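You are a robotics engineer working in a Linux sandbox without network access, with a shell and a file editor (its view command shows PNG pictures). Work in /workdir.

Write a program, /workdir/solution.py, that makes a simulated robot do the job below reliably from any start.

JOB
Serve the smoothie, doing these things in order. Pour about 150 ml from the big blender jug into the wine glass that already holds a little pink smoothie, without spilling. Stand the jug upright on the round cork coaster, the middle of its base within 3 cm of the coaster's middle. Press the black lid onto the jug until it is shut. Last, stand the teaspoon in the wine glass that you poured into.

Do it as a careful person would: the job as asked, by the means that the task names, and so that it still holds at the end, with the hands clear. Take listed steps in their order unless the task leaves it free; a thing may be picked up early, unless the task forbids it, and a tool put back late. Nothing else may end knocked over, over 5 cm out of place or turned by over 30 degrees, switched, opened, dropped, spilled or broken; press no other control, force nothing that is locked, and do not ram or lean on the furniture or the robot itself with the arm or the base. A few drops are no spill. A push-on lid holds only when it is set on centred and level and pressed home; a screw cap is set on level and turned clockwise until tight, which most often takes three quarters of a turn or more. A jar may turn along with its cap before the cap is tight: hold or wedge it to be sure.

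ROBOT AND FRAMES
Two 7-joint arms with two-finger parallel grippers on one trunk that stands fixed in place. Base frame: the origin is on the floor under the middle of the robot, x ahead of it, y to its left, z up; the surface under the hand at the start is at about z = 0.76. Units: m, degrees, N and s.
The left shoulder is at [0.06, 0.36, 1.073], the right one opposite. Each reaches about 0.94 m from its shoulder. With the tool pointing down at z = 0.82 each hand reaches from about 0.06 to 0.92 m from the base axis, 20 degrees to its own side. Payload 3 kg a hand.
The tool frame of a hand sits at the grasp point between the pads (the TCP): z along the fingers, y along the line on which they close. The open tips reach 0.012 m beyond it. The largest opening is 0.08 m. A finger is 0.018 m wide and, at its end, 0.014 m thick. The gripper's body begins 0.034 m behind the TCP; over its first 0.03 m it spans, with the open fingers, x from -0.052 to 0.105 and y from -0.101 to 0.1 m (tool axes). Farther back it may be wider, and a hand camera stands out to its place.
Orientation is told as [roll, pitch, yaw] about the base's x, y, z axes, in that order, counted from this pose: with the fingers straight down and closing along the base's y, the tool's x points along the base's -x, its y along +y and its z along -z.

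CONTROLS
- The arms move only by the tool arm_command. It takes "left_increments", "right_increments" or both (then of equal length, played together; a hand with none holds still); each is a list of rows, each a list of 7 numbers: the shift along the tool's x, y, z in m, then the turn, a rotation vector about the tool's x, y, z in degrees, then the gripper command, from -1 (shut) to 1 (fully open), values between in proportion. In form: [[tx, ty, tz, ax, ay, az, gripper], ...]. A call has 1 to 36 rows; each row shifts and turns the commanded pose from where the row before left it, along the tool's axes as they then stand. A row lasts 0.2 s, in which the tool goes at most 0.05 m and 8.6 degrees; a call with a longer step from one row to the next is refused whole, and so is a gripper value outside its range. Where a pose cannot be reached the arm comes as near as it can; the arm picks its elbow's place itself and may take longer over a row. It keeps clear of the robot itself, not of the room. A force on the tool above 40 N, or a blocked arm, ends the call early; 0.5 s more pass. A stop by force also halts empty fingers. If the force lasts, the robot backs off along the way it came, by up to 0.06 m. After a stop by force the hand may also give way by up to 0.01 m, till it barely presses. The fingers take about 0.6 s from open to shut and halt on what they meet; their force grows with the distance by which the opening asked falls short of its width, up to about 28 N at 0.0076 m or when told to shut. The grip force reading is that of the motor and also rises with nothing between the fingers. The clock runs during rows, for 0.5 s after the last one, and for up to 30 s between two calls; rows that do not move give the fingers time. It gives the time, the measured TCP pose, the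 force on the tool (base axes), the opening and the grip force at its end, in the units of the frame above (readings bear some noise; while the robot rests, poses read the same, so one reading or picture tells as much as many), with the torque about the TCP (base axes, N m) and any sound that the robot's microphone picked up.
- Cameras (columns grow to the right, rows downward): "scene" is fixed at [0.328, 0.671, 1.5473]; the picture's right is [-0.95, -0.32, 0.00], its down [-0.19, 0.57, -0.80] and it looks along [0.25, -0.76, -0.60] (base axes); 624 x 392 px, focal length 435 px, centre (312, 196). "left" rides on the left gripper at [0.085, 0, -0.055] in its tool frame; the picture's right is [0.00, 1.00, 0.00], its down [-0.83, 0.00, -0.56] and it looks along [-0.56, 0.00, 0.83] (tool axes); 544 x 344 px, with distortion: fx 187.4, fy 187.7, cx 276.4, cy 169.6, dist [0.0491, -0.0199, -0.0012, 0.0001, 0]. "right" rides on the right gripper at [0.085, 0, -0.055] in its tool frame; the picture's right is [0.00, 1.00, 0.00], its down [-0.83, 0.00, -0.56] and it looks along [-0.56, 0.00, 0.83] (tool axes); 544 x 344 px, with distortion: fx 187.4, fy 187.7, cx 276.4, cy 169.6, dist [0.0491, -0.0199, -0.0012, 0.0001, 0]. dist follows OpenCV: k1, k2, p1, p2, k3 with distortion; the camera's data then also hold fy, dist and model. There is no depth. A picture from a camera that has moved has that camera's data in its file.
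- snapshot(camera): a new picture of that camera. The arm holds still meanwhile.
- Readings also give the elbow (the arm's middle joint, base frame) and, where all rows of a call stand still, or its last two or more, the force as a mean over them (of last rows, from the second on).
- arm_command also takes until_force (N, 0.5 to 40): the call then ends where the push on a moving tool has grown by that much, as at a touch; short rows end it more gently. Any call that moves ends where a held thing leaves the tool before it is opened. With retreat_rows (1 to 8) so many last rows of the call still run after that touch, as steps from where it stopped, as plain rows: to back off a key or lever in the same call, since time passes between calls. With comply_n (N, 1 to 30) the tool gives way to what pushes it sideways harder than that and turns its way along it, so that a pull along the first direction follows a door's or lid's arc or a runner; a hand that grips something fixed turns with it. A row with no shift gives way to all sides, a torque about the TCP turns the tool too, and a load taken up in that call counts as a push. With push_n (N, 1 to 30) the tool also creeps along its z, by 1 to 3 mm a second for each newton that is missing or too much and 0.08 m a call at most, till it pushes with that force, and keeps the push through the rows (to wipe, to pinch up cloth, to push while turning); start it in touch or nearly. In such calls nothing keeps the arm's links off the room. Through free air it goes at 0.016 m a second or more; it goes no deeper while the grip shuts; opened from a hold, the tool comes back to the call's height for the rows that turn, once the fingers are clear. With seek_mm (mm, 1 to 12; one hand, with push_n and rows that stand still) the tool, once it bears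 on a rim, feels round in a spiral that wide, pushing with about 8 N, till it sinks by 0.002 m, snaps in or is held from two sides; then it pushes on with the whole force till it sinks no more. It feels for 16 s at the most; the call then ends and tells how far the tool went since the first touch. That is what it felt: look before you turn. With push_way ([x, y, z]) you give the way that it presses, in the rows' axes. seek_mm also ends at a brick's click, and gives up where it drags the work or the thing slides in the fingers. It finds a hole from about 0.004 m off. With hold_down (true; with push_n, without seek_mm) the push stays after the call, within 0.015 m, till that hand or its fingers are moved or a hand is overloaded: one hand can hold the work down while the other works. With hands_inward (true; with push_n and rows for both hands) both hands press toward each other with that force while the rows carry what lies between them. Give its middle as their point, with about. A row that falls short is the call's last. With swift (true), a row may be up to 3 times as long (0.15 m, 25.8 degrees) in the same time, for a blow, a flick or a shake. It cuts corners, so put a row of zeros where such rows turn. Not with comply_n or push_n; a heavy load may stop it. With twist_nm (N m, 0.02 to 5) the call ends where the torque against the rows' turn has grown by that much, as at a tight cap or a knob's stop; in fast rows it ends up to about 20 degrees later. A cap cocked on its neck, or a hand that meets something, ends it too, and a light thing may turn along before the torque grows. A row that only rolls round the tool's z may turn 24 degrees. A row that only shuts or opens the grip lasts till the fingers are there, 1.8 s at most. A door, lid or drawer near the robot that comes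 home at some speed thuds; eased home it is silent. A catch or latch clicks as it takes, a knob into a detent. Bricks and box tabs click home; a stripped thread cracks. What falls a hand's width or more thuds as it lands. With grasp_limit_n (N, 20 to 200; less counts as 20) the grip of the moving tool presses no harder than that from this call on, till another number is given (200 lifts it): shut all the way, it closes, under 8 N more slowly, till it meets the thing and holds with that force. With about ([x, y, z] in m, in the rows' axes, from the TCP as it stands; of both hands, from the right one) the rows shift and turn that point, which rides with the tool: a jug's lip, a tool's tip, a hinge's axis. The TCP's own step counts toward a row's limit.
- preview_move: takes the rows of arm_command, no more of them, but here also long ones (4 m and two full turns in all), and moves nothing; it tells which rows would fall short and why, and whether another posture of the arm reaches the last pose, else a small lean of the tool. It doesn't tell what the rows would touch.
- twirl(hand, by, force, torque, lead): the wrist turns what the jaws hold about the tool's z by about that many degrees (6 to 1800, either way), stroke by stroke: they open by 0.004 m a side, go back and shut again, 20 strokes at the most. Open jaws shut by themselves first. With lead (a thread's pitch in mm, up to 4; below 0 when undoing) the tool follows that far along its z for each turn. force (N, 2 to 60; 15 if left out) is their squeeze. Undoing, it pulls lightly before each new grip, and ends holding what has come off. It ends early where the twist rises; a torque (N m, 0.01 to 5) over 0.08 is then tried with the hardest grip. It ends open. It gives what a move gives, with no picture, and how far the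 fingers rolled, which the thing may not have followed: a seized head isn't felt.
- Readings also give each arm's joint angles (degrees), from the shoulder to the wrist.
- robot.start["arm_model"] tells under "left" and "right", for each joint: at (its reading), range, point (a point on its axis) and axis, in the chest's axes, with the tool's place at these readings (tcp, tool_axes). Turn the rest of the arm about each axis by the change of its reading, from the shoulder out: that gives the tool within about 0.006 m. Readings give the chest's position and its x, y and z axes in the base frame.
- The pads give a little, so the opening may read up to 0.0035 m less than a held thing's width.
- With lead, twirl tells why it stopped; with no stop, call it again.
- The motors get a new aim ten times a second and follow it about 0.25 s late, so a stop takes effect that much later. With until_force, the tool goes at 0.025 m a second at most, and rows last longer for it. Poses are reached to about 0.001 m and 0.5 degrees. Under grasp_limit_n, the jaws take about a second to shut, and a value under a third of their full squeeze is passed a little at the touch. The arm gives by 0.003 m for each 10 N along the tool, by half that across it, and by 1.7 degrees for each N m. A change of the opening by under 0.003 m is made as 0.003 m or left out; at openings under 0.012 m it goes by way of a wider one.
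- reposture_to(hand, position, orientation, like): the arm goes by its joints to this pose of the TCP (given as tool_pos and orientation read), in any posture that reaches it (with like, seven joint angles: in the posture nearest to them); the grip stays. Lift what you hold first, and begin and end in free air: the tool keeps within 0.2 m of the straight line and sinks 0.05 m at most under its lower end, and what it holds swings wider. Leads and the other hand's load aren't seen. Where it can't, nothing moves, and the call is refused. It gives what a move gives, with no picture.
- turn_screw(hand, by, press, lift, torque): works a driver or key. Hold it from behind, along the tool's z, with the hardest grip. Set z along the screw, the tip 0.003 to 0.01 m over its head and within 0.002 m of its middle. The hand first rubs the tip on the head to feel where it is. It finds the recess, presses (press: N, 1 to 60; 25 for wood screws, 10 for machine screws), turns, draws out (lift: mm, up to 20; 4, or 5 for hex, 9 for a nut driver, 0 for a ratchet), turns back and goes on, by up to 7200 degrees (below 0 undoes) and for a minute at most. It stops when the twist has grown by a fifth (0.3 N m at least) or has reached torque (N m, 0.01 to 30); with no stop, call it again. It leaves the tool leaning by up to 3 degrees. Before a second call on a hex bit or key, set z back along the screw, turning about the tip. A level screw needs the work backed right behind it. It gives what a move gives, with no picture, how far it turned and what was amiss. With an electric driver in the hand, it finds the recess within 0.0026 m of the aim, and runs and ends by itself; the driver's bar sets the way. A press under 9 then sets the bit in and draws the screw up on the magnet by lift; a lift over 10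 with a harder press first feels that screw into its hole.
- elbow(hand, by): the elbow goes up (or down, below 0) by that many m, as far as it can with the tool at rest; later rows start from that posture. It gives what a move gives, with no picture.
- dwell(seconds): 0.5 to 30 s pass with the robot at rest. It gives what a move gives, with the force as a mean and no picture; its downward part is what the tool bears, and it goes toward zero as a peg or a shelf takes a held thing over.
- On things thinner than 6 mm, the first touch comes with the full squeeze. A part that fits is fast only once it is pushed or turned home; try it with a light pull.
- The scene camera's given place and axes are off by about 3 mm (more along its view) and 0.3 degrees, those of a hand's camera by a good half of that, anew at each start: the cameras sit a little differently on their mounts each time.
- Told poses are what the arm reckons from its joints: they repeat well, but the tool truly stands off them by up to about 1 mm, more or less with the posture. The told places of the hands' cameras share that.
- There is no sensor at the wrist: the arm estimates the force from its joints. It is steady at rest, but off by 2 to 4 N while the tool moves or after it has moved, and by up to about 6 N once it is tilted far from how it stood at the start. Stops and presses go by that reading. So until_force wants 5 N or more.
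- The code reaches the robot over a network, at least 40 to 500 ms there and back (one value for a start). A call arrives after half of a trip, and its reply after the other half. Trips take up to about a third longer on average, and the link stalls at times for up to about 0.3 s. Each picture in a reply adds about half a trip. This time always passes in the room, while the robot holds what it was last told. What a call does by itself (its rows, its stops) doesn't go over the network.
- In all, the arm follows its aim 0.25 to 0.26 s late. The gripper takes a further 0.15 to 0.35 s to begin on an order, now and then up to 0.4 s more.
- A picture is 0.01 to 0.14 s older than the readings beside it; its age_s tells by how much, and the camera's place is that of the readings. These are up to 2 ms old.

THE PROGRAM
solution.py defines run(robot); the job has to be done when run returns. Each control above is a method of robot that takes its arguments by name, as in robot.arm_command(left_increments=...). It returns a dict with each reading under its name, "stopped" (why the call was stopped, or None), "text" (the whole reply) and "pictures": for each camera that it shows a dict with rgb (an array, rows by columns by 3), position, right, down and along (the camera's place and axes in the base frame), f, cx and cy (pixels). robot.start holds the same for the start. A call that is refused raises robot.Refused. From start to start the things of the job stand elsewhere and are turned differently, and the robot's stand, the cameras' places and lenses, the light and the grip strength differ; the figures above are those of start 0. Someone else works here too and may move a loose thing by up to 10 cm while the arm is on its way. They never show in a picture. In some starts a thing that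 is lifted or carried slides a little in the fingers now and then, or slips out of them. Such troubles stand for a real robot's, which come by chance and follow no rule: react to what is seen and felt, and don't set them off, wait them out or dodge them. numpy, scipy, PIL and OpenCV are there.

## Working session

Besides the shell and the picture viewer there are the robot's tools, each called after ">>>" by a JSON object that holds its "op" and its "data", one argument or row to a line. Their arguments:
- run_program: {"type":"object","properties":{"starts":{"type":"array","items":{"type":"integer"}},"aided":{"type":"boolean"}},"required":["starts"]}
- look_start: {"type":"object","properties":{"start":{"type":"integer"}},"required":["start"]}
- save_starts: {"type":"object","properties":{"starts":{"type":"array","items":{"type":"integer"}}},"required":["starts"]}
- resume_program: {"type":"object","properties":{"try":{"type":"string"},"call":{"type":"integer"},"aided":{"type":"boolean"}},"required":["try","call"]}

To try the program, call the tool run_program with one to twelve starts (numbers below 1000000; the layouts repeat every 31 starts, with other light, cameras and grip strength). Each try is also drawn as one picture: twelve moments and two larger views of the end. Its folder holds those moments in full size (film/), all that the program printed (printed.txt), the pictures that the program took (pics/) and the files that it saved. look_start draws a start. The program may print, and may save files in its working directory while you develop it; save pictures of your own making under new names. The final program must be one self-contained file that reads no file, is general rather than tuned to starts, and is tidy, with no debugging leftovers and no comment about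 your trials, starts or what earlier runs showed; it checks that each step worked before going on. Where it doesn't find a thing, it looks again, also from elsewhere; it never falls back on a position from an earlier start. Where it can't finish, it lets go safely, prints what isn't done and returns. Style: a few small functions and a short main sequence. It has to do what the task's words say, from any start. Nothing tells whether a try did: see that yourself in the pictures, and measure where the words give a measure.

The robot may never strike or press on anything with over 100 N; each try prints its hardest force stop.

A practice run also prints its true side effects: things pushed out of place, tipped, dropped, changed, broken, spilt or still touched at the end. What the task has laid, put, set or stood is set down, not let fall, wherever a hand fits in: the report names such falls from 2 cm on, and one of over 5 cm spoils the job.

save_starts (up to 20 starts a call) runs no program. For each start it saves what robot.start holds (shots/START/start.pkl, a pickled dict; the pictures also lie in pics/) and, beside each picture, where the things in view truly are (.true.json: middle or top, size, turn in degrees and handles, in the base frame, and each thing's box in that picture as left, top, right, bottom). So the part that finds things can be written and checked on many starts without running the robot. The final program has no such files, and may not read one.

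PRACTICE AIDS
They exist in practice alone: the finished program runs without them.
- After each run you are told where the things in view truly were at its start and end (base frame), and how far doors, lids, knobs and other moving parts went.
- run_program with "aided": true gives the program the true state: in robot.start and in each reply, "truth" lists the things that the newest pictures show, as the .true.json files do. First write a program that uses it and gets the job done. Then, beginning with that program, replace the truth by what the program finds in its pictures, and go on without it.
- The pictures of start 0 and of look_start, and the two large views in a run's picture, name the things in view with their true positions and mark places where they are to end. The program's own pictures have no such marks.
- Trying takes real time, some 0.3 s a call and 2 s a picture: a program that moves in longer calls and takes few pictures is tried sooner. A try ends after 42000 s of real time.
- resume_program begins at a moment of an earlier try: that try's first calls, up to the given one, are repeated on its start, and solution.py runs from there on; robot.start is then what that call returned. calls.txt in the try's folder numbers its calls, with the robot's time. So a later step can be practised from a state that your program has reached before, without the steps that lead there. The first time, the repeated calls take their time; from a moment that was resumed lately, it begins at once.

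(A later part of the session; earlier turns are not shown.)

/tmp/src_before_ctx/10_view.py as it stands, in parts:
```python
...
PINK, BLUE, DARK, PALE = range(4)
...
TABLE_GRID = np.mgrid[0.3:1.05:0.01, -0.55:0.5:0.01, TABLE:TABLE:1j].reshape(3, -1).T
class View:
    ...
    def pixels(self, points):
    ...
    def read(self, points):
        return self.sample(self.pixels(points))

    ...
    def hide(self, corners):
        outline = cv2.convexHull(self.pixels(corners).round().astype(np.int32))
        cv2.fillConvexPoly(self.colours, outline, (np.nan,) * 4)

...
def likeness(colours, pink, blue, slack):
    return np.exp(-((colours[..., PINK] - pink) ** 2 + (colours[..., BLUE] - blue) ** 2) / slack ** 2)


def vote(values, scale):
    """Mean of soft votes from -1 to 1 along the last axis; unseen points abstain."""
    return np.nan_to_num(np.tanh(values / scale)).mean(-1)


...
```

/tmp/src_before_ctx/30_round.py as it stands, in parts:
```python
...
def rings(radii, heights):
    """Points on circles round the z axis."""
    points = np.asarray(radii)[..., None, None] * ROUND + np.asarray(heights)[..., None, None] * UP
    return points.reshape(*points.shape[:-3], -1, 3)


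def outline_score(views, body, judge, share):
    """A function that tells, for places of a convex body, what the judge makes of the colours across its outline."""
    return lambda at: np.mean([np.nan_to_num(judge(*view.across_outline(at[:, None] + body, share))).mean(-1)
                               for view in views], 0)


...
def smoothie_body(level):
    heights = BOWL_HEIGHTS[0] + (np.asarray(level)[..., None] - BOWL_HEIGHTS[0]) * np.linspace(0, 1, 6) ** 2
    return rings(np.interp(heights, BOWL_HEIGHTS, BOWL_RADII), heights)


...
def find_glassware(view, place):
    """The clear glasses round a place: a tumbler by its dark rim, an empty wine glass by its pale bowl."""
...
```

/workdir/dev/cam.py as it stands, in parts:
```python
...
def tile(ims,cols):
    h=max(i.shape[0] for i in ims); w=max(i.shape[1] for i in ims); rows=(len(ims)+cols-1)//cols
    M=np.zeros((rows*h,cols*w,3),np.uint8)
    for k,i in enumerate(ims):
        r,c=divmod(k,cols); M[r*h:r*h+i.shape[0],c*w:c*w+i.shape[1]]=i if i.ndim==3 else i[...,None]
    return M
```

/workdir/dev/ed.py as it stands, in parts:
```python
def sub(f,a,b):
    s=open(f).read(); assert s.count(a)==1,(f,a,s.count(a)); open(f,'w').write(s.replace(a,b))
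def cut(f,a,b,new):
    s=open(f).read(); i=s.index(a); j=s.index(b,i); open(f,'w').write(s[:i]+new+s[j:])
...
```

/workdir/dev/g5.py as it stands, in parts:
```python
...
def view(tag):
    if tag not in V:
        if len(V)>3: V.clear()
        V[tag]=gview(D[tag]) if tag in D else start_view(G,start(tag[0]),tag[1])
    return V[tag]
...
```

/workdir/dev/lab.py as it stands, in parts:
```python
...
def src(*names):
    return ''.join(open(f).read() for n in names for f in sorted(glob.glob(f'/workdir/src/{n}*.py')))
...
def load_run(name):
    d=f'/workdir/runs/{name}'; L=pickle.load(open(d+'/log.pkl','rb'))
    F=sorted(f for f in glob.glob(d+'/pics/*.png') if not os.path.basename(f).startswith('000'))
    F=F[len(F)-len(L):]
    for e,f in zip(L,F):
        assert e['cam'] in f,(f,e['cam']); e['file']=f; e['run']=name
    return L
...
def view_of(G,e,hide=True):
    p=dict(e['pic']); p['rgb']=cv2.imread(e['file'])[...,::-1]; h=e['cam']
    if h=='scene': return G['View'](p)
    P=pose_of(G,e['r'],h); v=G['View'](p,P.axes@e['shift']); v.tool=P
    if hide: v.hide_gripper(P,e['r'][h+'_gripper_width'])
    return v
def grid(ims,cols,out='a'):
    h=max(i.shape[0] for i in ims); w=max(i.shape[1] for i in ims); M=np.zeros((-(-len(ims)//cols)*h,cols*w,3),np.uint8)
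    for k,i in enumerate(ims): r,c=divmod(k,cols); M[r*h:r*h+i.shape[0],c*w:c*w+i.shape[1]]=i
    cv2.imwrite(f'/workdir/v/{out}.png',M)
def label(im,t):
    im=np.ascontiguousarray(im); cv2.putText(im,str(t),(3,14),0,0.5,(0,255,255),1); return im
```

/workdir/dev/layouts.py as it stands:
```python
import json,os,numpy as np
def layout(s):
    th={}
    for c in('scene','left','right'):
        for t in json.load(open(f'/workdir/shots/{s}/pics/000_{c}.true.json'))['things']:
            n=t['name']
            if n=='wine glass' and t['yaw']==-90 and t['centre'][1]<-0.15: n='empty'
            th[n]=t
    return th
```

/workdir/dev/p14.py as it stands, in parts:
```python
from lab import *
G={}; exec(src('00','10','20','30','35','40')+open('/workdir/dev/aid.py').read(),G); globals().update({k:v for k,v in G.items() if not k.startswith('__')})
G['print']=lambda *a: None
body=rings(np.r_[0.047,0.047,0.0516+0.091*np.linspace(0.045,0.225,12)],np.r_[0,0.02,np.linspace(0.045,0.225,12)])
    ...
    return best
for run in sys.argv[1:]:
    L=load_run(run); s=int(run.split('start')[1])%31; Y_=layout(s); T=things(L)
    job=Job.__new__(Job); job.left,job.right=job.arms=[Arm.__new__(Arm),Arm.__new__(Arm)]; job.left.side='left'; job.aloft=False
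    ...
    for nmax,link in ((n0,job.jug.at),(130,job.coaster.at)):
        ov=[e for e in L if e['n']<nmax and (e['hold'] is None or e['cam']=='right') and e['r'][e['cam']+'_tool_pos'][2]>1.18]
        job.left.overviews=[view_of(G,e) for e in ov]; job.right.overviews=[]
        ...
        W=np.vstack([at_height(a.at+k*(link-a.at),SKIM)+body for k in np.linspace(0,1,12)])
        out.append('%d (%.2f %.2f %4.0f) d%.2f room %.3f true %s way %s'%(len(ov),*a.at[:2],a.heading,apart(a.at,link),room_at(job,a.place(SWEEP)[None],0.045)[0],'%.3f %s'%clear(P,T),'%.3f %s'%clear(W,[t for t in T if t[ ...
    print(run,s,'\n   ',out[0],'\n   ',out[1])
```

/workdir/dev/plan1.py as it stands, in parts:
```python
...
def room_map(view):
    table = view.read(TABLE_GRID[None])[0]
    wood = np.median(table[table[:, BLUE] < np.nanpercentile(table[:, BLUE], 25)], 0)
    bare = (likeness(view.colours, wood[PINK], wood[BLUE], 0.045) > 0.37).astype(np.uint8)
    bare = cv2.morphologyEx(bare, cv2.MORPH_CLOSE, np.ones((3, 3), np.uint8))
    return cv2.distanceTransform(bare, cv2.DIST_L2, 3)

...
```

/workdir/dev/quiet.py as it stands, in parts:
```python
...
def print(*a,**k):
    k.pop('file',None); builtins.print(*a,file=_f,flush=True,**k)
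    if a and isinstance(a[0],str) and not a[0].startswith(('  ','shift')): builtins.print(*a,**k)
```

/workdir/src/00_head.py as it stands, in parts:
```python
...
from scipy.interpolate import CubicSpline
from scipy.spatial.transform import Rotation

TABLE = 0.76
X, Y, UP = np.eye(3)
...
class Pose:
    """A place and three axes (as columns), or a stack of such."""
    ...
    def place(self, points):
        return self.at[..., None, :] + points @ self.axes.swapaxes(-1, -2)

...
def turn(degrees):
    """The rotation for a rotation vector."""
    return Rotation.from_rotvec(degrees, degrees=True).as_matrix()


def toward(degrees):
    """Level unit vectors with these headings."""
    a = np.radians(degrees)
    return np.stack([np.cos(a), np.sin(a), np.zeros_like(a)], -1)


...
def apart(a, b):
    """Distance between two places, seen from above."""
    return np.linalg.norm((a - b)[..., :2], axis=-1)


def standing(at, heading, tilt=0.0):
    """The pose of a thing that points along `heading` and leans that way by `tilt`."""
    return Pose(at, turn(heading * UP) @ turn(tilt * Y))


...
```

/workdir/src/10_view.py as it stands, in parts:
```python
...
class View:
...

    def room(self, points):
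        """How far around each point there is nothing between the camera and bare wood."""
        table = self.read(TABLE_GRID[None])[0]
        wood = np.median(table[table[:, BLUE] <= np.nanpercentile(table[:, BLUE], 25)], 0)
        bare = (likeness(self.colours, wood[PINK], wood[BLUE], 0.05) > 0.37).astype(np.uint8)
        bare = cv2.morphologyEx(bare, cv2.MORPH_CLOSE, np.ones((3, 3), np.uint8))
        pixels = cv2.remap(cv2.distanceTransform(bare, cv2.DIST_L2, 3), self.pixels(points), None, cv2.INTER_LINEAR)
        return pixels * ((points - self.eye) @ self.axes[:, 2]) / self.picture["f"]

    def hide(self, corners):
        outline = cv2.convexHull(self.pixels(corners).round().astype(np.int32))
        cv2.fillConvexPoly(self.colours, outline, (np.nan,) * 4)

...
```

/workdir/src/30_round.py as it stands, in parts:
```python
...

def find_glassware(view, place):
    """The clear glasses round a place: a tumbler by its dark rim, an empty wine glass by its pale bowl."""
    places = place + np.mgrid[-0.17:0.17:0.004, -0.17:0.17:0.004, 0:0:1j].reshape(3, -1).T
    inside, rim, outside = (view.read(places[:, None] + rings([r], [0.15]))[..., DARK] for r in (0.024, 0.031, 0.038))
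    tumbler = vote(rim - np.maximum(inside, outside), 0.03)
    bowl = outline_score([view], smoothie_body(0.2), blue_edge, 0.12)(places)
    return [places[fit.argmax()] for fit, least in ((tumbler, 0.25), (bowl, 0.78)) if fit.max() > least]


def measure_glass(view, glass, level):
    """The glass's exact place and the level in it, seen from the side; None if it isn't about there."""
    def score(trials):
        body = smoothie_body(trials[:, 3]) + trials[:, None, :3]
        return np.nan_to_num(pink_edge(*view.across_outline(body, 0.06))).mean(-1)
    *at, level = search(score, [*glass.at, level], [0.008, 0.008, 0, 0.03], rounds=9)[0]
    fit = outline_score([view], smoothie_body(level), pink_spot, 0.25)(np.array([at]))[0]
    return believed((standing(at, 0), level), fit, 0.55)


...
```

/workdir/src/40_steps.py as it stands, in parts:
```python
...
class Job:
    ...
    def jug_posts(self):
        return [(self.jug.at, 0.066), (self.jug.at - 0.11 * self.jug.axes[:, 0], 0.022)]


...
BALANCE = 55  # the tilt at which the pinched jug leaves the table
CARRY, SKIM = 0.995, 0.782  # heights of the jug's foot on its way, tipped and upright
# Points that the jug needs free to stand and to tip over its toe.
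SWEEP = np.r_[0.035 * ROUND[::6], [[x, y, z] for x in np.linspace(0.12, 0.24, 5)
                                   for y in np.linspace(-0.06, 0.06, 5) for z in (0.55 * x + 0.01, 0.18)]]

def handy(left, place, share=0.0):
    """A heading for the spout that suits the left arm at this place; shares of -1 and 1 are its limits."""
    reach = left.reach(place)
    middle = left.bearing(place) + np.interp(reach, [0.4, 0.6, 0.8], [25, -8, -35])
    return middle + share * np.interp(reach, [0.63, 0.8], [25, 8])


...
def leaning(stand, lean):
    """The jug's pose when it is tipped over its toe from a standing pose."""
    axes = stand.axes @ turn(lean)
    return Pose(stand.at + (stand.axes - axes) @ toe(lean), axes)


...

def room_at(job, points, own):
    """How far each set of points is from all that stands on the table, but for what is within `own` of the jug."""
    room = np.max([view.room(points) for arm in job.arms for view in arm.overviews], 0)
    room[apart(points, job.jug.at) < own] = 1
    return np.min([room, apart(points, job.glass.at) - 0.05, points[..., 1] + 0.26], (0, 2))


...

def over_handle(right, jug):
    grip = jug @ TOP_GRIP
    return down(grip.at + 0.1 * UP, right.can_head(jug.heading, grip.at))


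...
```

```bash
cd /workdir; cp -r src /tmp/src_ctx2; python3 - <<'E'
import sys; sys.path.insert(0,'/workdir/dev')
from ed import *
print(open('/workdir/dev/ed.py').read())
cut(V,'    def room(self, points):','    def hide(self, corners):','''    def bare(self, points):
        """Whether there is nothing but the table's wood behind each of these points."""
        table = self.read(TABLE_GRID[None])[0]
        wood = np.median(table[table[:, BLUE] <= np.nanpercentile(table[:, BLUE], 25)], 0)
        bare = (likeness(self.colours, wood[PINK], wood[BLUE], 0.05) > 0.37).astype(np.uint8)
        bare = cv2.erode(cv2.dilate(bare, np.ones((3, 3))), np.ones((7, 7)))
        return cv2.remap(bare, self.pixels(points), None, cv2.INTER_NEAREST) > 0

''')
sub('/workdir/src/00_head.py','from scipy.spatial','from scipy.ndimage import distance_transform_edt, map_coordinates\nfrom scipy.spatial')
cut(S,'# Points that the jug needs free','\n\ndef handy','''BODY = rings([0.047, 0.055, 0.06, 0.065, 0.069, 0.074], [0, 0.04, 0.09, 0.135, 0.18, 0.225])[::2]
SPACE = np.moveaxis(np.mgrid[0.3:1.0:0.01, -0.32:0.42:0.01, TABLE + 0.005:TABLE + 0.25:0.01], 0, -1)
''')
cut(S,'def room_at','def over_handle','''def room_map(job):
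    """A function that tells how far sets of points keep from all that hides the bare table, but for the jug."""
    points = SPACE.reshape(len(SPACE), -1, 3)
    free = np.any([view.bare(points) for arm in job.arms for view in arm.overviews]
                  + [apart(points, at) < radius + 0.022 for at, radius in job.jug_posts()], 0)
    free &= (apart(points, job.glass.at) > 0.042) & ((apart(points, job.coaster.at) > 0.05) | (points[..., 2] > TABLE + 0.01))
    room = distance_transform_edt(free.reshape(SPACE.shape[:-1]), 0.01)
    return lambda at: map_coordinates(room, np.moveaxis(at - SPACE[0, 0, 0], -1, 0) / 0.01, order=1, mode="nearest").min(-1)


def tipping_place(job, link):
    """A standing pose where the jug has room to tip, with a short and free way along the table to `link`."""
    places = np.r_[[job.jug.at], np.mgrid[0.42:0.68:0.02, -0.16:0.2:0.02, TABLE:TABLE:1j].reshape(3, -1).T]
    places, shares = np.repeat(places, 9, 0), np.tile(np.linspace(-1, 1, 9), len(places))
    stands, room = Pose(places, turn(handy(job.left, places, shares)[:, None] * UP)), room_map(job)
    sweep = room(stands.place(np.vstack([leaning(standing(np.zeros(3), 0), tilt * Y).place(BODY) for tilt in (0, 20, 40, BALANCE)])))
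    way = np.min([room(BODY + (places + part * (link - places) + (SKIM - TABLE) * UP)[:, None]) for part in (0.25, 0.5, 0.75)], 0)
    best = np.argmax(np.minimum(sweep, 0.035) + np.minimum(way, 0.015) - 0.004 * shares ** 2 - 0.04 * apart(places, link))
    print("PLACE", places[best], shares[best], sweep[best].round(3), way[best].round(3), link.round(2))  # DEBUG
    return Pose(stands.at[best], stands.axes[best])


''')
s=open('/workdir/dev/p14.py').read()
s=s.replace("G['print']=lambda *a: None","PR=[]; G['print']=lambda *a: PR.append(a)").replace("room %.3f true","room %.3f/%.3f true").replace("room_at(job,a.place(SWEEP)[None],0.045)[0]","*PR[-1][3:5]")
open('/workdir/dev/p14.py','w').write(s)
E
time OMP_NUM_THREADS=1 python3 dev/p14.py 039_start33 041_start42 041_start45 040_start50 042_start52 040_start59 041_start60 045_start65 042_start70 042_start72 042_start77 045_start92
```

```text
def sub(f,a,b):
    s=open(f).read(); assert s.count(a)==1,(f,a,s.count(a)); open(f,'w').write(s.replace(a,b))
def cut(f,a,b,new):
    s=open(f).read(); i=s.index(a); j=s.index(b,i); open(f,'w').write(s[:i]+new+s[j:])
V,A,R,J,S=('/workdir/src/'+n for n in('10_view.py','20_arm.py','30_round.py','35_jug.py','40_steps.py'))

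039_start33 2 
    5 (0.64 0.16  -16) d0.18 room 0.039/0.020 true 0.037 blender lid way 0.043 blender lid 
    24 (0.64 0.14  -32) d0.23 room 0.037/0.000 true 0.050 shot glass of sesame seeds way 0.057 blender lid
041_start42 11 
    5 (0.64 0.08  -40) d0.00 room 0.000/0.019 true 0.000 shot glass of chia seeds way 0.118 wine glass 
    20 (0.56 0.08  -52) d0.10 room 0.014/0.000 true 0.008 coaster way 0.123 blender lid
041_start45 14 
    6 (0.48 0.00  -47) d0.18 room 0.018/0.015 true 0.063 wine glass way 0.056 shot glass of chia seeds 
    20 (0.50 -0.02  -64) d0.21 room 0.038/0.000 true 0.047 wine glass way 0.052 wine glass
040_start50 19 
    5 (0.50 -0.08  -81) d0.14 room 0.021/0.022 true 0.069 coaster way 0.072 shot glass of chia seeds 
    18 (0.52 -0.10  -77) d0.19 room 0.035/0.000 true 0.057 wine glass way 0.077 blender lid
042_start52 21 
    5 (0.52 -0.06  -72) d0.10 room 0.016/0.011 true 0.035 wine glass way 0.092 shot glass of chia seeds 
    19 (0.50 -0.06  -78) d0.24 room 0.035/0.000 true 0.054 teaspoon way 0.066 blender lid
040_start59 28 
    6 (0.50 -0.16  -74) d0.22 room 0.018/0.021 true 0.041 coaster way 0.084 wine glass 
    18 (0.48 -0.16  -84) d0.13 room 0.020/0.000 true 0.036 coaster way 0.152 wine glass
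041_start60 29 
    5 (0.58 0.02  -57) d0.02 room 0.002/0.016 true 0.004 wine glass way 0.107 shot glass of chia seeds 
    16 (0.46 -0.10  -71) d0.11 room 0.017/0.000 true 0.015 teaspoon way 0.153 wine glass
045_start65 3 
    5 (0.62 0.03  -62) d0.00 room 0.006/0.016 true 0.014 wine glass way 0.137 shot glass of chia seeds 
    13 (0.54 -0.16  -87) d0.16 room 0.017/0.000 true 0.021 teaspoon way 0.097 wine glass
042_start70 8 
    5 (0.54 -0.16  -87) d0.09 room 0.018/0.027 true 0.034 teaspoon way 0.085 wine glass 
    26 (0.60 -0.02  -62) d0.15 room 0.020/0.000 true 0.018 wine glass way 0.027 wine glass
042_start72 10 
    6 (0.46 -0.16  -79) d0.10 room 0.019/0.011 true 0.092 teaspoon way 0.090 wine glass 
    20 (0.50 -0.10  -77) d0.19 room 0.035/0.000 true 0.071 wine glass way 0.032 blender lid
042_start77 15 
    6 (0.42 -0.16  -55) d0.02 room 0.017/0.018 true 0.037 wine glass way 0.182 wine glass 
    20 (0.48 -0.02  -51) d0.15 room 0.032/0.000 true 0.053 wine glass way 0.042 wine glass
045_start92 30 
    5 (0.54 -0.08  -80) d0.09 room 0.011/0.014 true 0.013 coaster way 0.092 shot glass of chia seeds 
    12 (0.56 0.00  -58) d0.11 room 0.010/0.000 true 0.011 coaster way 0.105 wine glass
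real	0m9.305s
user	0m8.728s
sys	0m0.686s
```

```bash
cd /workdir; cat >> dev/p14.py <<'E'
E
python3 - <<'E'
s=open('/workdir/dev/p14.py').read()
s=s.replace("for run in sys.argv[1:]:","ims=[]\nfor run in sys.argv[1:]:")
s=s.replace("        out.append(","""        rm=room_map(job); R_=rm(SPACE[...,None,:]); H=((R_<0.002)*np.arange(1,R_.shape[2]+1)).max(-1)
        im=cv2.applyColorMap((H*10).astype(np.uint8),cv2.COLORMAP_JET); im[H==0]=255; im=cv2.resize(im,None,fx=4,fy=4,interpolation=0)
        px=lambda p:(int((p[1]+0.32)*400+2),int((p[0]-0.3)*400+2))
        for t in T: cv2.circle(im,px(t['centre']),int(t['size'][1]*200),(0,0,0),1)
        cv2.circle(im,px(a.at),19,(255,0,255),1); cv2.line(im,px(a.at),px(a.at+0.24*toward(a.heading)),(255,0,255),1); cv2.circle(im,px(job.jug.at),3,(0,0,0),-1)
        ims.append(label(im,run))
        out.append(""")
s+="grid(ims,6)\n"
open('/workdir/dev/p14.py','w').write(s)
E
OMP_NUM_THREADS=1 python3 dev/p14.py 039_start33 041_start42 041_start45 040_start50 042_start52 040_start59 041_start60 045_start65 042_start70 042_start72 042_start77 045_start92 >/dev/null
```

```text
(no output)
```

View /workdir/v/a.png

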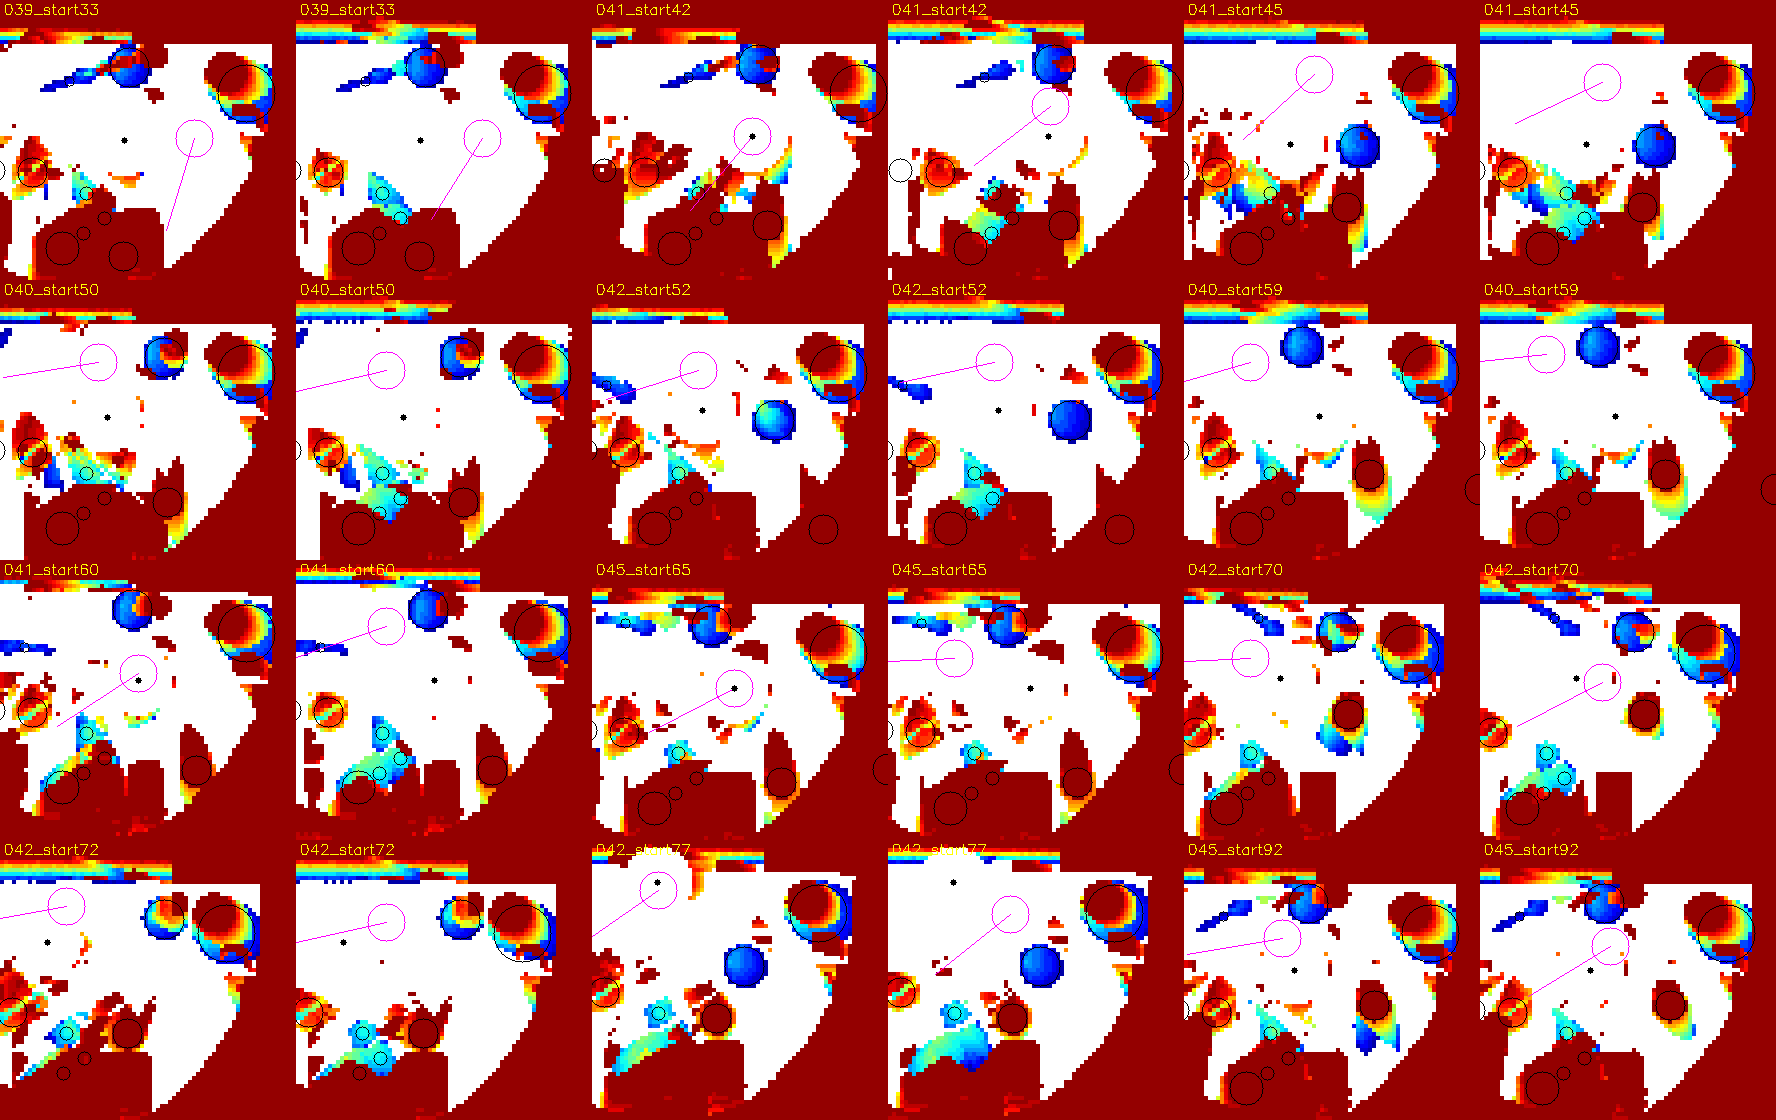

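```bash
cd /workdir; python3 - <<'E'
import sys; sys.path.insert(0,'/workdir/dev')
from ed import *
sub('/workdir/src/00_head.py','import distance_transform_edt,','import binary_opening, distance_transform_edt,')
cut(S,'def room_map','def tipping_place','''def room_map(job):
    """A function that tells how far sets of points keep from all that hides the bare table, but for the jug."""
    hidden = ~np.any([view.bare(SPACE) for arm in job.arms for view in arm.overviews]
                     + [apart(SPACE, at) < radius + 0.025 for at, radius in job.jug_posts()], 0)
    taken = binary_opening(hidden, np.ones((2, 2, 5))) | (apart(SPACE, job.glass.at) < 0.042)
    taken[..., 0] |= hidden[..., 0] | (apart(SPACE[:, :, 0], job.coaster.at) < 0.05)
    room = distance_transform_edt(~taken, 0.01)
    return lambda at: map_coordinates(room, np.moveaxis(at - SPACE[0, 0, 0], -1, 0) / 0.01, order=1, mode="nearest").min(-1)


''')
sub(V,'''        return cv2.remap(bare, self.pixels(points), None, cv2.INTER_NEAREST) > 0
''','''        return cv2.remap(bare, self.pixels(points).reshape(len(points), -1, 2), None, cv2.INTER_NEAREST).reshape(points.shape[:-1]) > 0
''')
sub(V,'np.ones((7, 7))','np.ones((5, 5))')
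s=open('/workdir/dev/p14.py').read()
s=s.replace("[2]>1.18","[2]>1.04")
open('/workdir/dev/p14.py','w').write(s)
E
OMP_NUM_THREADS=1 python3 dev/p14.py 039_start33 041_start42 041_start45 040_start50 042_start52 040_start59 041_start60 045_start65 042_start70 042_start72 042_start77 045_start92
```

```text
039_start33 2 
    8 (0.60 0.10  -27) d0.12 room 0.040/0.070 true 0.044 shot glass of sesame seeds way 0.072 blender lid 
    36 (0.68 0.18  -30) d0.28 room 0.040/0.015 true 0.041 wine glass way 0.052 blender lid
041_start42 11 
    9 (0.58 0.16  -41) d0.10 room 0.035/0.055 true 0.042 wine glass way 0.057 blender lid 
    31 (0.58 0.14  -38) d0.13 room 0.034/0.000 true 0.037 coaster way 0.076 blender lid
041_start45 14 
    8 (0.54 -0.16  -74) d0.15 room 0.042/0.063 true 0.023 tall glass way 0.056 shot glass of chia seeds 
    31 (0.52 0.04  -43) d0.16 room 0.037/0.001 true 0.055 shot glass of chia seeds way 0.052 wine glass
040_start50 19 
    9 (0.54 -0.16  -74) d0.14 room 0.043/0.088 true 0.023 tall glass way 0.072 shot glass of chia seeds 
    31 (0.52 -0.10  -71) d0.19 room 0.040/0.012 true 0.037 wine glass way 0.077 blender lid
042_start52 21 
    9 (0.56 0.00  -46) d0.08 room 0.036/0.062 true 0.015 wine glass way 0.092 shot glass of chia seeds 
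    31 (0.52 -0.02  -41) d0.20 room 0.037/0.009 true 0.022 wine glass way 0.066 blender lid
040_start59 28 
    9 (0.56 0.08  -27) d0.10 room 0.040/0.058 true 0.040 wine glass way 0.081 blender lid 
    29 (0.48 -0.16  -68) d0.13 room 0.040/0.000 true 0.036 coaster way 0.152 wine glass
041_start60 29 
    9 (0.54 0.08  -25) d0.08 room 0.039/0.056 true 0.041 shot glass of sesame seeds way 0.087 blender lid 
    29 (0.62 0.12  -32) d0.23 room 0.035/0.005 true 0.032 shot glass of sesame seeds way 0.086 blender lid
045_start65 3 
    9 (0.58 0.02  -57) d0.04 room 0.037/0.049 true 0.019 wine glass way 0.137 shot glass of chia seeds 
    26 (0.64 0.16  -54) d0.26 room 0.041/0.014 true 0.037 blender lid way 0.043 blender lid
042_start70 8 
    7 (0.56 -0.04  -52) d0.05 room 0.036/0.049 true 0.021 wine glass way 0.069 wine glass 
    30 (0.56 -0.04  -52) d0.13 room 0.038/0.000 true 0.021 wine glass way 0.056 blender lid
042_start72 10 
    8 (0.50 -0.16  -74) d0.07 room 0.035/0.078 true 0.068 wine glass way 0.090 wine glass 
    31 (0.50 -0.10  -65) d0.19 room 0.035/0.010 true 0.038 wine glass way 0.032 blender lid
042_start77 15 
    8 (0.44 -0.16  -68) d0.04 room 0.042/0.025 true 0.049 teaspoon way 0.164 wine glass 
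    30 (0.46 -0.02  -44) d0.17 room 0.058/0.002 true 0.064 shot glass of chia seeds way 0.042 wine glass
045_start92 30 
    9 (0.58 0.02  -57) d0.08 room 0.037/0.047 true 0.019 wine glass way 0.077 wine glass 
    26 (0.54 -0.12  -64) d0.14 room 0.039/0.000 true 0.000 wine glass way 0.117 wine glass
```

View /workdir/v/a.png

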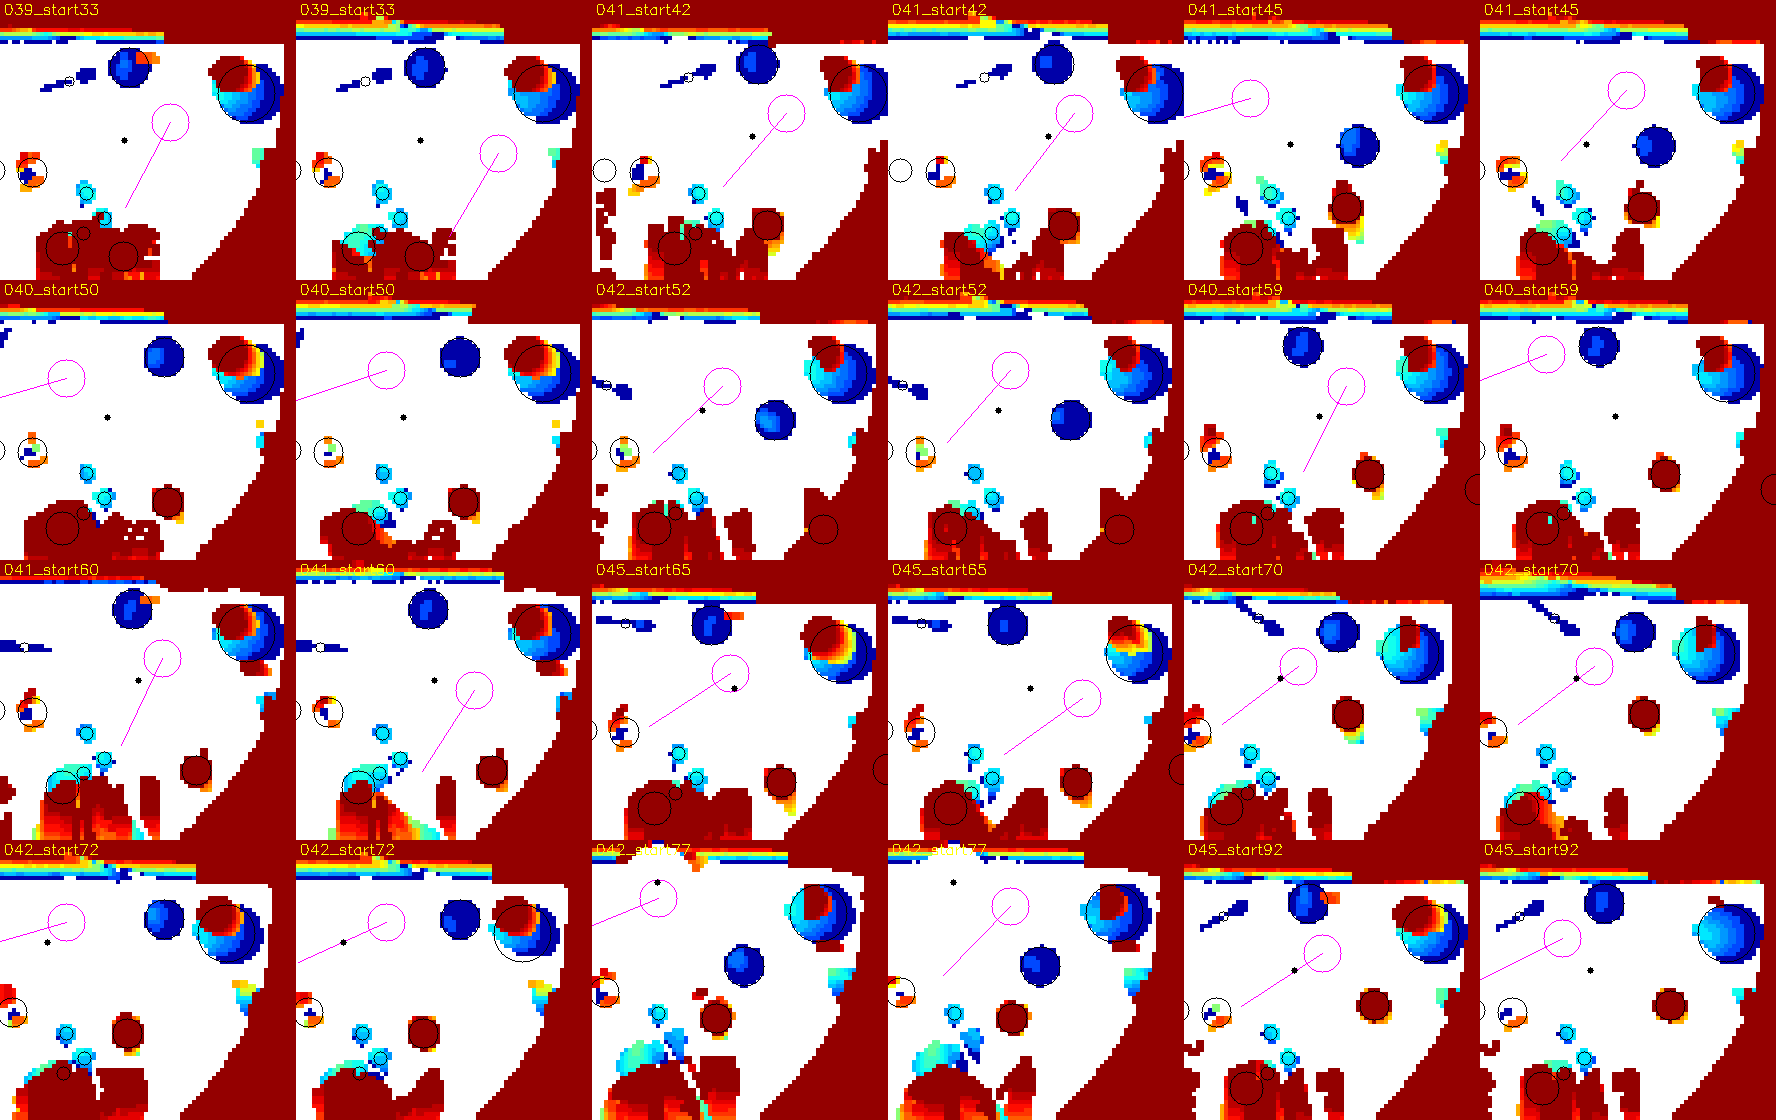

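```bash
cd /workdir; cat > dev/p15.py <<'E'
from lab import *
G={}; exec(src('00','10','20','30','35','40')+open('/workdir/dev/aid.py').read(),G); globals().update({k:v for k,v in G.items() if not k.startswith('__')})
places=np.mgrid[0.4:0.9:0.005,-0.45:0.2:0.005,TABLE:TABLE:1j].reshape(3,-1).T
for run in sys.argv[1:]:
    L=load_run(run); T={}
    for e in L[:14]:
        for t in e['pic']['truth'] or []:
            if t['name']=='tall glass': T['t']=np.array(t['centre'])
            if t['name']=='wine glass': T['e' if t['yaw']==-90 and t['centre'][1]<-0.15 else 'g']=np.array(t['centre'])
    out=[]
    for e in [e for e in L[:9] if e['cam']=='right'][:3]:
        view=view_of(G,e)
        inside, rim, outside = (view.read(places[:, None] + rings([r], [0.15]))[..., DARK] for r in (0.024, 0.031, 0.038))
        tumbler = vote(rim - np.maximum(inside, outside), 0.03)
        bowl = outline_score([view], smoothie_body(0.2), blue_edge, 0.12)(places)
        f=lambda fit,k:(fit[apart(places,T[k])<0.012].max() if k in T else np.nan, fit[np.all([apart(places,c)>0.04 for c in T.values()],0)].max())
        out.append('bowl %.2f/%.2f tumb %.2f/%.2f'%(*f(bowl,'e'),*f(tumbler,'t')))
    print(run,' | '.join(out))
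E
time OMP_NUM_THREADS=1 python3 dev/p15.py 039_start33 041_start42 041_start45 040_start50 042_start52 040_start59 041_start60 045_start65 042_start70 042_start72 042_start77 045_start92 030_start{0,2,4,6,10,13,15,27}
```

```text
039_start33 bowl 0.92/0.80 tumb 0.50/0.09 | bowl 0.94/0.62 tumb 0.39/0.13 | bowl 0.77/0.55 tumb -0.20/0.15
041_start42 bowl 0.91/0.70 tumb 0.63/0.22 | bowl 0.76/0.70 tumb 0.32/0.12 | bowl 0.47/0.53 tumb -0.14/0.17
041_start45 bowl 0.89/0.67 tumb 0.73/0.15 | bowl 0.93/0.65 tumb 0.52/0.24 | bowl 0.87/0.67 tumb 0.52/0.23
040_start50 bowl 0.92/0.70 tumb 0.51/0.12 | bowl 0.93/0.60 tumb 0.29/0.23 | bowl 0.78/0.48 tumb -0.11/0.43
042_start52 bowl 0.90/0.79 tumb 0.51/0.09 | bowl 0.93/0.61 tumb 0.37/0.26 | bowl 0.72/0.49 tumb -0.24/0.42
040_start59 bowl 0.92/0.74 tumb 0.66/0.15 | bowl 0.93/0.57 tumb 0.38/0.13 | bowl 0.49/0.54 tumb -0.08/0.18
041_start60 bowl 0.95/0.81 tumb 0.79/0.15 | bowl 0.90/0.58 tumb 0.63/0.16 | bowl 0.47/0.52 tumb -0.09/0.18
045_start65 bowl 0.96/0.71 tumb 0.35/0.17 | bowl 0.88/0.61 tumb 0.24/0.32 | bowl 0.48/0.53 tumb -0.16/0.24
042_start70 bowl 0.92/0.87 tumb 0.55/0.11 | bowl 0.87/0.72 tumb 0.50/0.25 | bowl 0.45/0.56 tumb 0.00/0.14
042_start72 bowl 0.78/0.61 tumb 0.46/0.06 | bowl 0.86/0.75 tumb 0.30/0.33 | bowl 0.92/0.59 tumb 0.59/0.15
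042_start77 bowl 0.94/0.84 tumb 0.64/0.07 | bowl 0.90/0.58 tumb 0.56/0.08 | bowl 0.50/0.46 tumb 0.00/0.13
045_start92 bowl 0.92/0.73 tumb 0.60/0.15 | bowl 0.93/0.64 tumb 0.39/0.29 | bowl 0.72/0.49 tumb -0.28/0.14
030_start0 bowl 0.93/0.80 tumb 0.57/0.08 | bowl 0.91/0.70 tumb 0.50/0.19 | bowl 0.70/0.74 tumb 0.33/0.14
030_start2 bowl 0.69/0.75 tumb 0.49/0.20 | bowl 0.90/0.59 tumb 0.28/0.23 | bowl 0.85/0.67 tumb 0.27/0.20
030_start4 bowl 0.98/0.69 tumb 0.88/0.13 | bowl 0.92/0.57 tumb 0.65/0.21 | bowl 0.98/0.77 tumb 0.68/0.10
030_start6 bowl 0.95/0.65 tumb 0.65/0.18 | bowl 0.90/0.72 tumb 0.64/0.22 | bowl 0.66/0.57 tumb 0.93/0.13
030_start10 bowl 0.97/0.66 tumb 0.57/0.10 | bowl 0.86/0.74 tumb 0.41/0.24 | bowl 0.83/0.66 tumb 0.90/0.12
030_start13 bowl 0.92/0.87 tumb 0.34/0.08 | bowl 0.92/0.60 tumb 0.34/0.27 | bowl 0.65/0.74 tumb 0.78/0.17
030_start15 bowl 0.96/0.67 tumb 0.54/0.11 | bowl 0.90/0.75 tumb 0.63/0.06 | bowl 0.97/0.69 tumb 0.91/0.25
030_start27 bowl 0.73/0.73 tumb 0.62/0.09 | bowl 0.93/0.61 tumb 0.45/0.27 | bowl 0.48/0.54 tumb 0.21/0.19
real	0m24.206s
user	0m17.965s
sys	0m7.065s
```

```bash
cd /workdir; python3 - <<'E'
import sys; sys.path.insert(0,'/workdir/dev')
from ed import *
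cut(R,'def find_glassware','def measure_glass','''def find_glassware(views, glass):
    """Where other clear glasses stand: a tumbler shows by its dark rim, an empty wine glass by its pale bowl."""
    def rim(view):
        inside, on, outside = (view.read(places[:, None] + rings([r], [0.15]))[..., DARK] for r in (0.024, 0.031, 0.038))
        return vote(on - np.maximum(inside, outside), 0.03)

    places = np.mgrid[0.35:0.95:0.004, -0.52:0.2:0.004, TABLE:TABLE:1j].reshape(3, -1).T
    places = places[apart(places, glass.at) > 0.07]
    tumbler = np.mean([rim(view) for view in views], 0)
    bowl = outline_score(views, smoothie_body(0.2), blue_edge, 0.12)(places)
    print("GLASSWARE %.2f %.2f" % (tumbler.max(), bowl.max()), places[tumbler.argmax()], places[bowl.argmax()])  # DEBUG
    return [places[fit.argmax()] for fit, least in ((tumbler, 0.2), (bowl, 0.7)) if fit.max() > least]


''')
E
cat > dev/p15.py <<'E'
from lab import *
G={}; exec(src('00','10','20','30','35','40')+open('/workdir/dev/aid.py').read(),G); globals().update({k:v for k,v in G.items() if not k.startswith('__')})
for run in sys.argv[1:]:
    L=load_run(run); T={}
    for e in L[:14]:
        for t in e['pic']['truth'] or []:
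            if t['name']=='tall glass': T['t']=np.array(t['centre'])
            if t['name']=='wine glass': T['e' if t['yaw']==-90 and t['centre'][1]<-0.15 else 'g']=np.array(t['centre'])
    print(run,end=' '); F=find_glassware([view_of(G,e) for e in L[:9] if e['cam']=='right'][:2],standing(T['g'],0))
    print('      err',[[round(1000*apart(f,T[k])) for f in F] for k in 'te' if k in T])
E
time OMP_NUM_THREADS=1 python3 dev/p15.py 039_start33 041_start42 041_start45 040_start50 042_start52 040_start59 041_start60 045_start65 042_start70 042_start72 042_start77 045_start92 030_start{0,2,4,6,10,13,15,27}
```

```text
039_start33 GLASSWARE 0.46 0.94 [ 0.718 -0.348  0.76 ] [ 0.726 -0.248  0.76 ]
      err [[4, 97], [103, 3]]
041_start42 GLASSWARE 0.53 0.81 [ 0.718 -0.296  0.76 ] [ 0.722 -0.196  0.76 ]
      err [[2, 99], [101, 3]]
041_start45 GLASSWARE 0.58 0.91 [ 0.722 -0.348  0.76 ] [ 0.726 -0.248  0.76 ]
      err [[4, 97], [103, 3]]
040_start50 GLASSWARE 0.40 0.92 [ 0.718 -0.344  0.76 ] [ 0.722 -0.248  0.76 ]
      err [[2, 97], [99, 4]]
042_start52 GLASSWARE 0.53 0.91 [ 0.718 -0.344  0.76 ] [ 0.722 -0.244  0.76 ]
      err [[2, 101], [99, 3]]
040_start59 GLASSWARE 0.53 0.92 [ 0.722 -0.344  0.76 ] [ 0.726 -0.244  0.76 ]
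      err [[2, 101], [99, 1]]
041_start60 GLASSWARE 0.75 0.93 [ 0.67  -0.344  0.76 ] [ 0.674 -0.244  0.76 ]
      err [[1, 101], [99, 1]]
045_start65 GLASSWARE 0.29 0.90 [ 0.722 -0.344  0.76 ] [ 0.726 -0.244  0.76 ]
      err [[2, 101], [99, 1]]
042_start70 GLASSWARE 0.47 0.90 [ 0.718 -0.396  0.76 ] [ 0.726 -0.296  0.76 ]
      err [[2, 99], [101, 1]]
042_start72 GLASSWARE 0.35 0.83 [ 0.718 -0.396  0.76 ] [ 0.722 -0.296  0.76 ]
      err [[2, 99], [101, 3]]
042_start77 GLASSWARE 0.52 0.92 [ 0.67  -0.396  0.76 ] [ 0.674 -0.296  0.76 ]
      err [[1, 99], [101, 1]]
045_start92 GLASSWARE 0.47 0.92 [ 0.718 -0.344  0.76 ] [ 0.726 -0.244  0.76 ]
      err [[2, 101], [99, 1]]
030_start0 GLASSWARE 0.51 0.91 [ 0.67  -0.392  0.76 ] [ 0.674 -0.296  0.76 ]
      err [[3, 99], [97, 1]]
030_start2 GLASSWARE 0.38 0.80 [ 0.718 -0.344  0.76 ] [ 0.726 -0.244  0.76 ]
      err [[2, 101], [99, 1]]
030_start4 GLASSWARE 0.73 0.91 [ 0.67  -0.344  0.76 ] [ 0.674 -0.248  0.76 ]
      err [[1, 97], [99, 3]]
030_start6 GLASSWARE 0.61 0.93 [ 0.67  -0.396  0.76 ] [ 0.674 -0.296  0.76 ]
      err [[1, 99], [101, 1]]
030_start10 GLASSWARE 0.49 0.92 [ 0.718 -0.396  0.76 ] [ 0.722 -0.296  0.76 ]
      err [[2, 99], [101, 3]]
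030_start13 GLASSWARE 0.39 0.92 [ 0.718 -0.344  0.76 ] [ 0.722 -0.244  0.76 ]
      err [[2, 101], [99, 3]]
030_start15 GLASSWARE 0.53 0.93 [ 0.67  -0.396  0.76 ] [ 0.674 -0.296  0.76 ]
      err [[1, 99], [101, 1]]
030_start27 GLASSWARE 0.50 0.83 [ 0.722 -0.344  0.76 ] [ 0.726 -0.244  0.76 ]
      err [[2, 101], [99, 1]]
real	0m46.494s
user	0m31.129s
sys	0m16.453s
```

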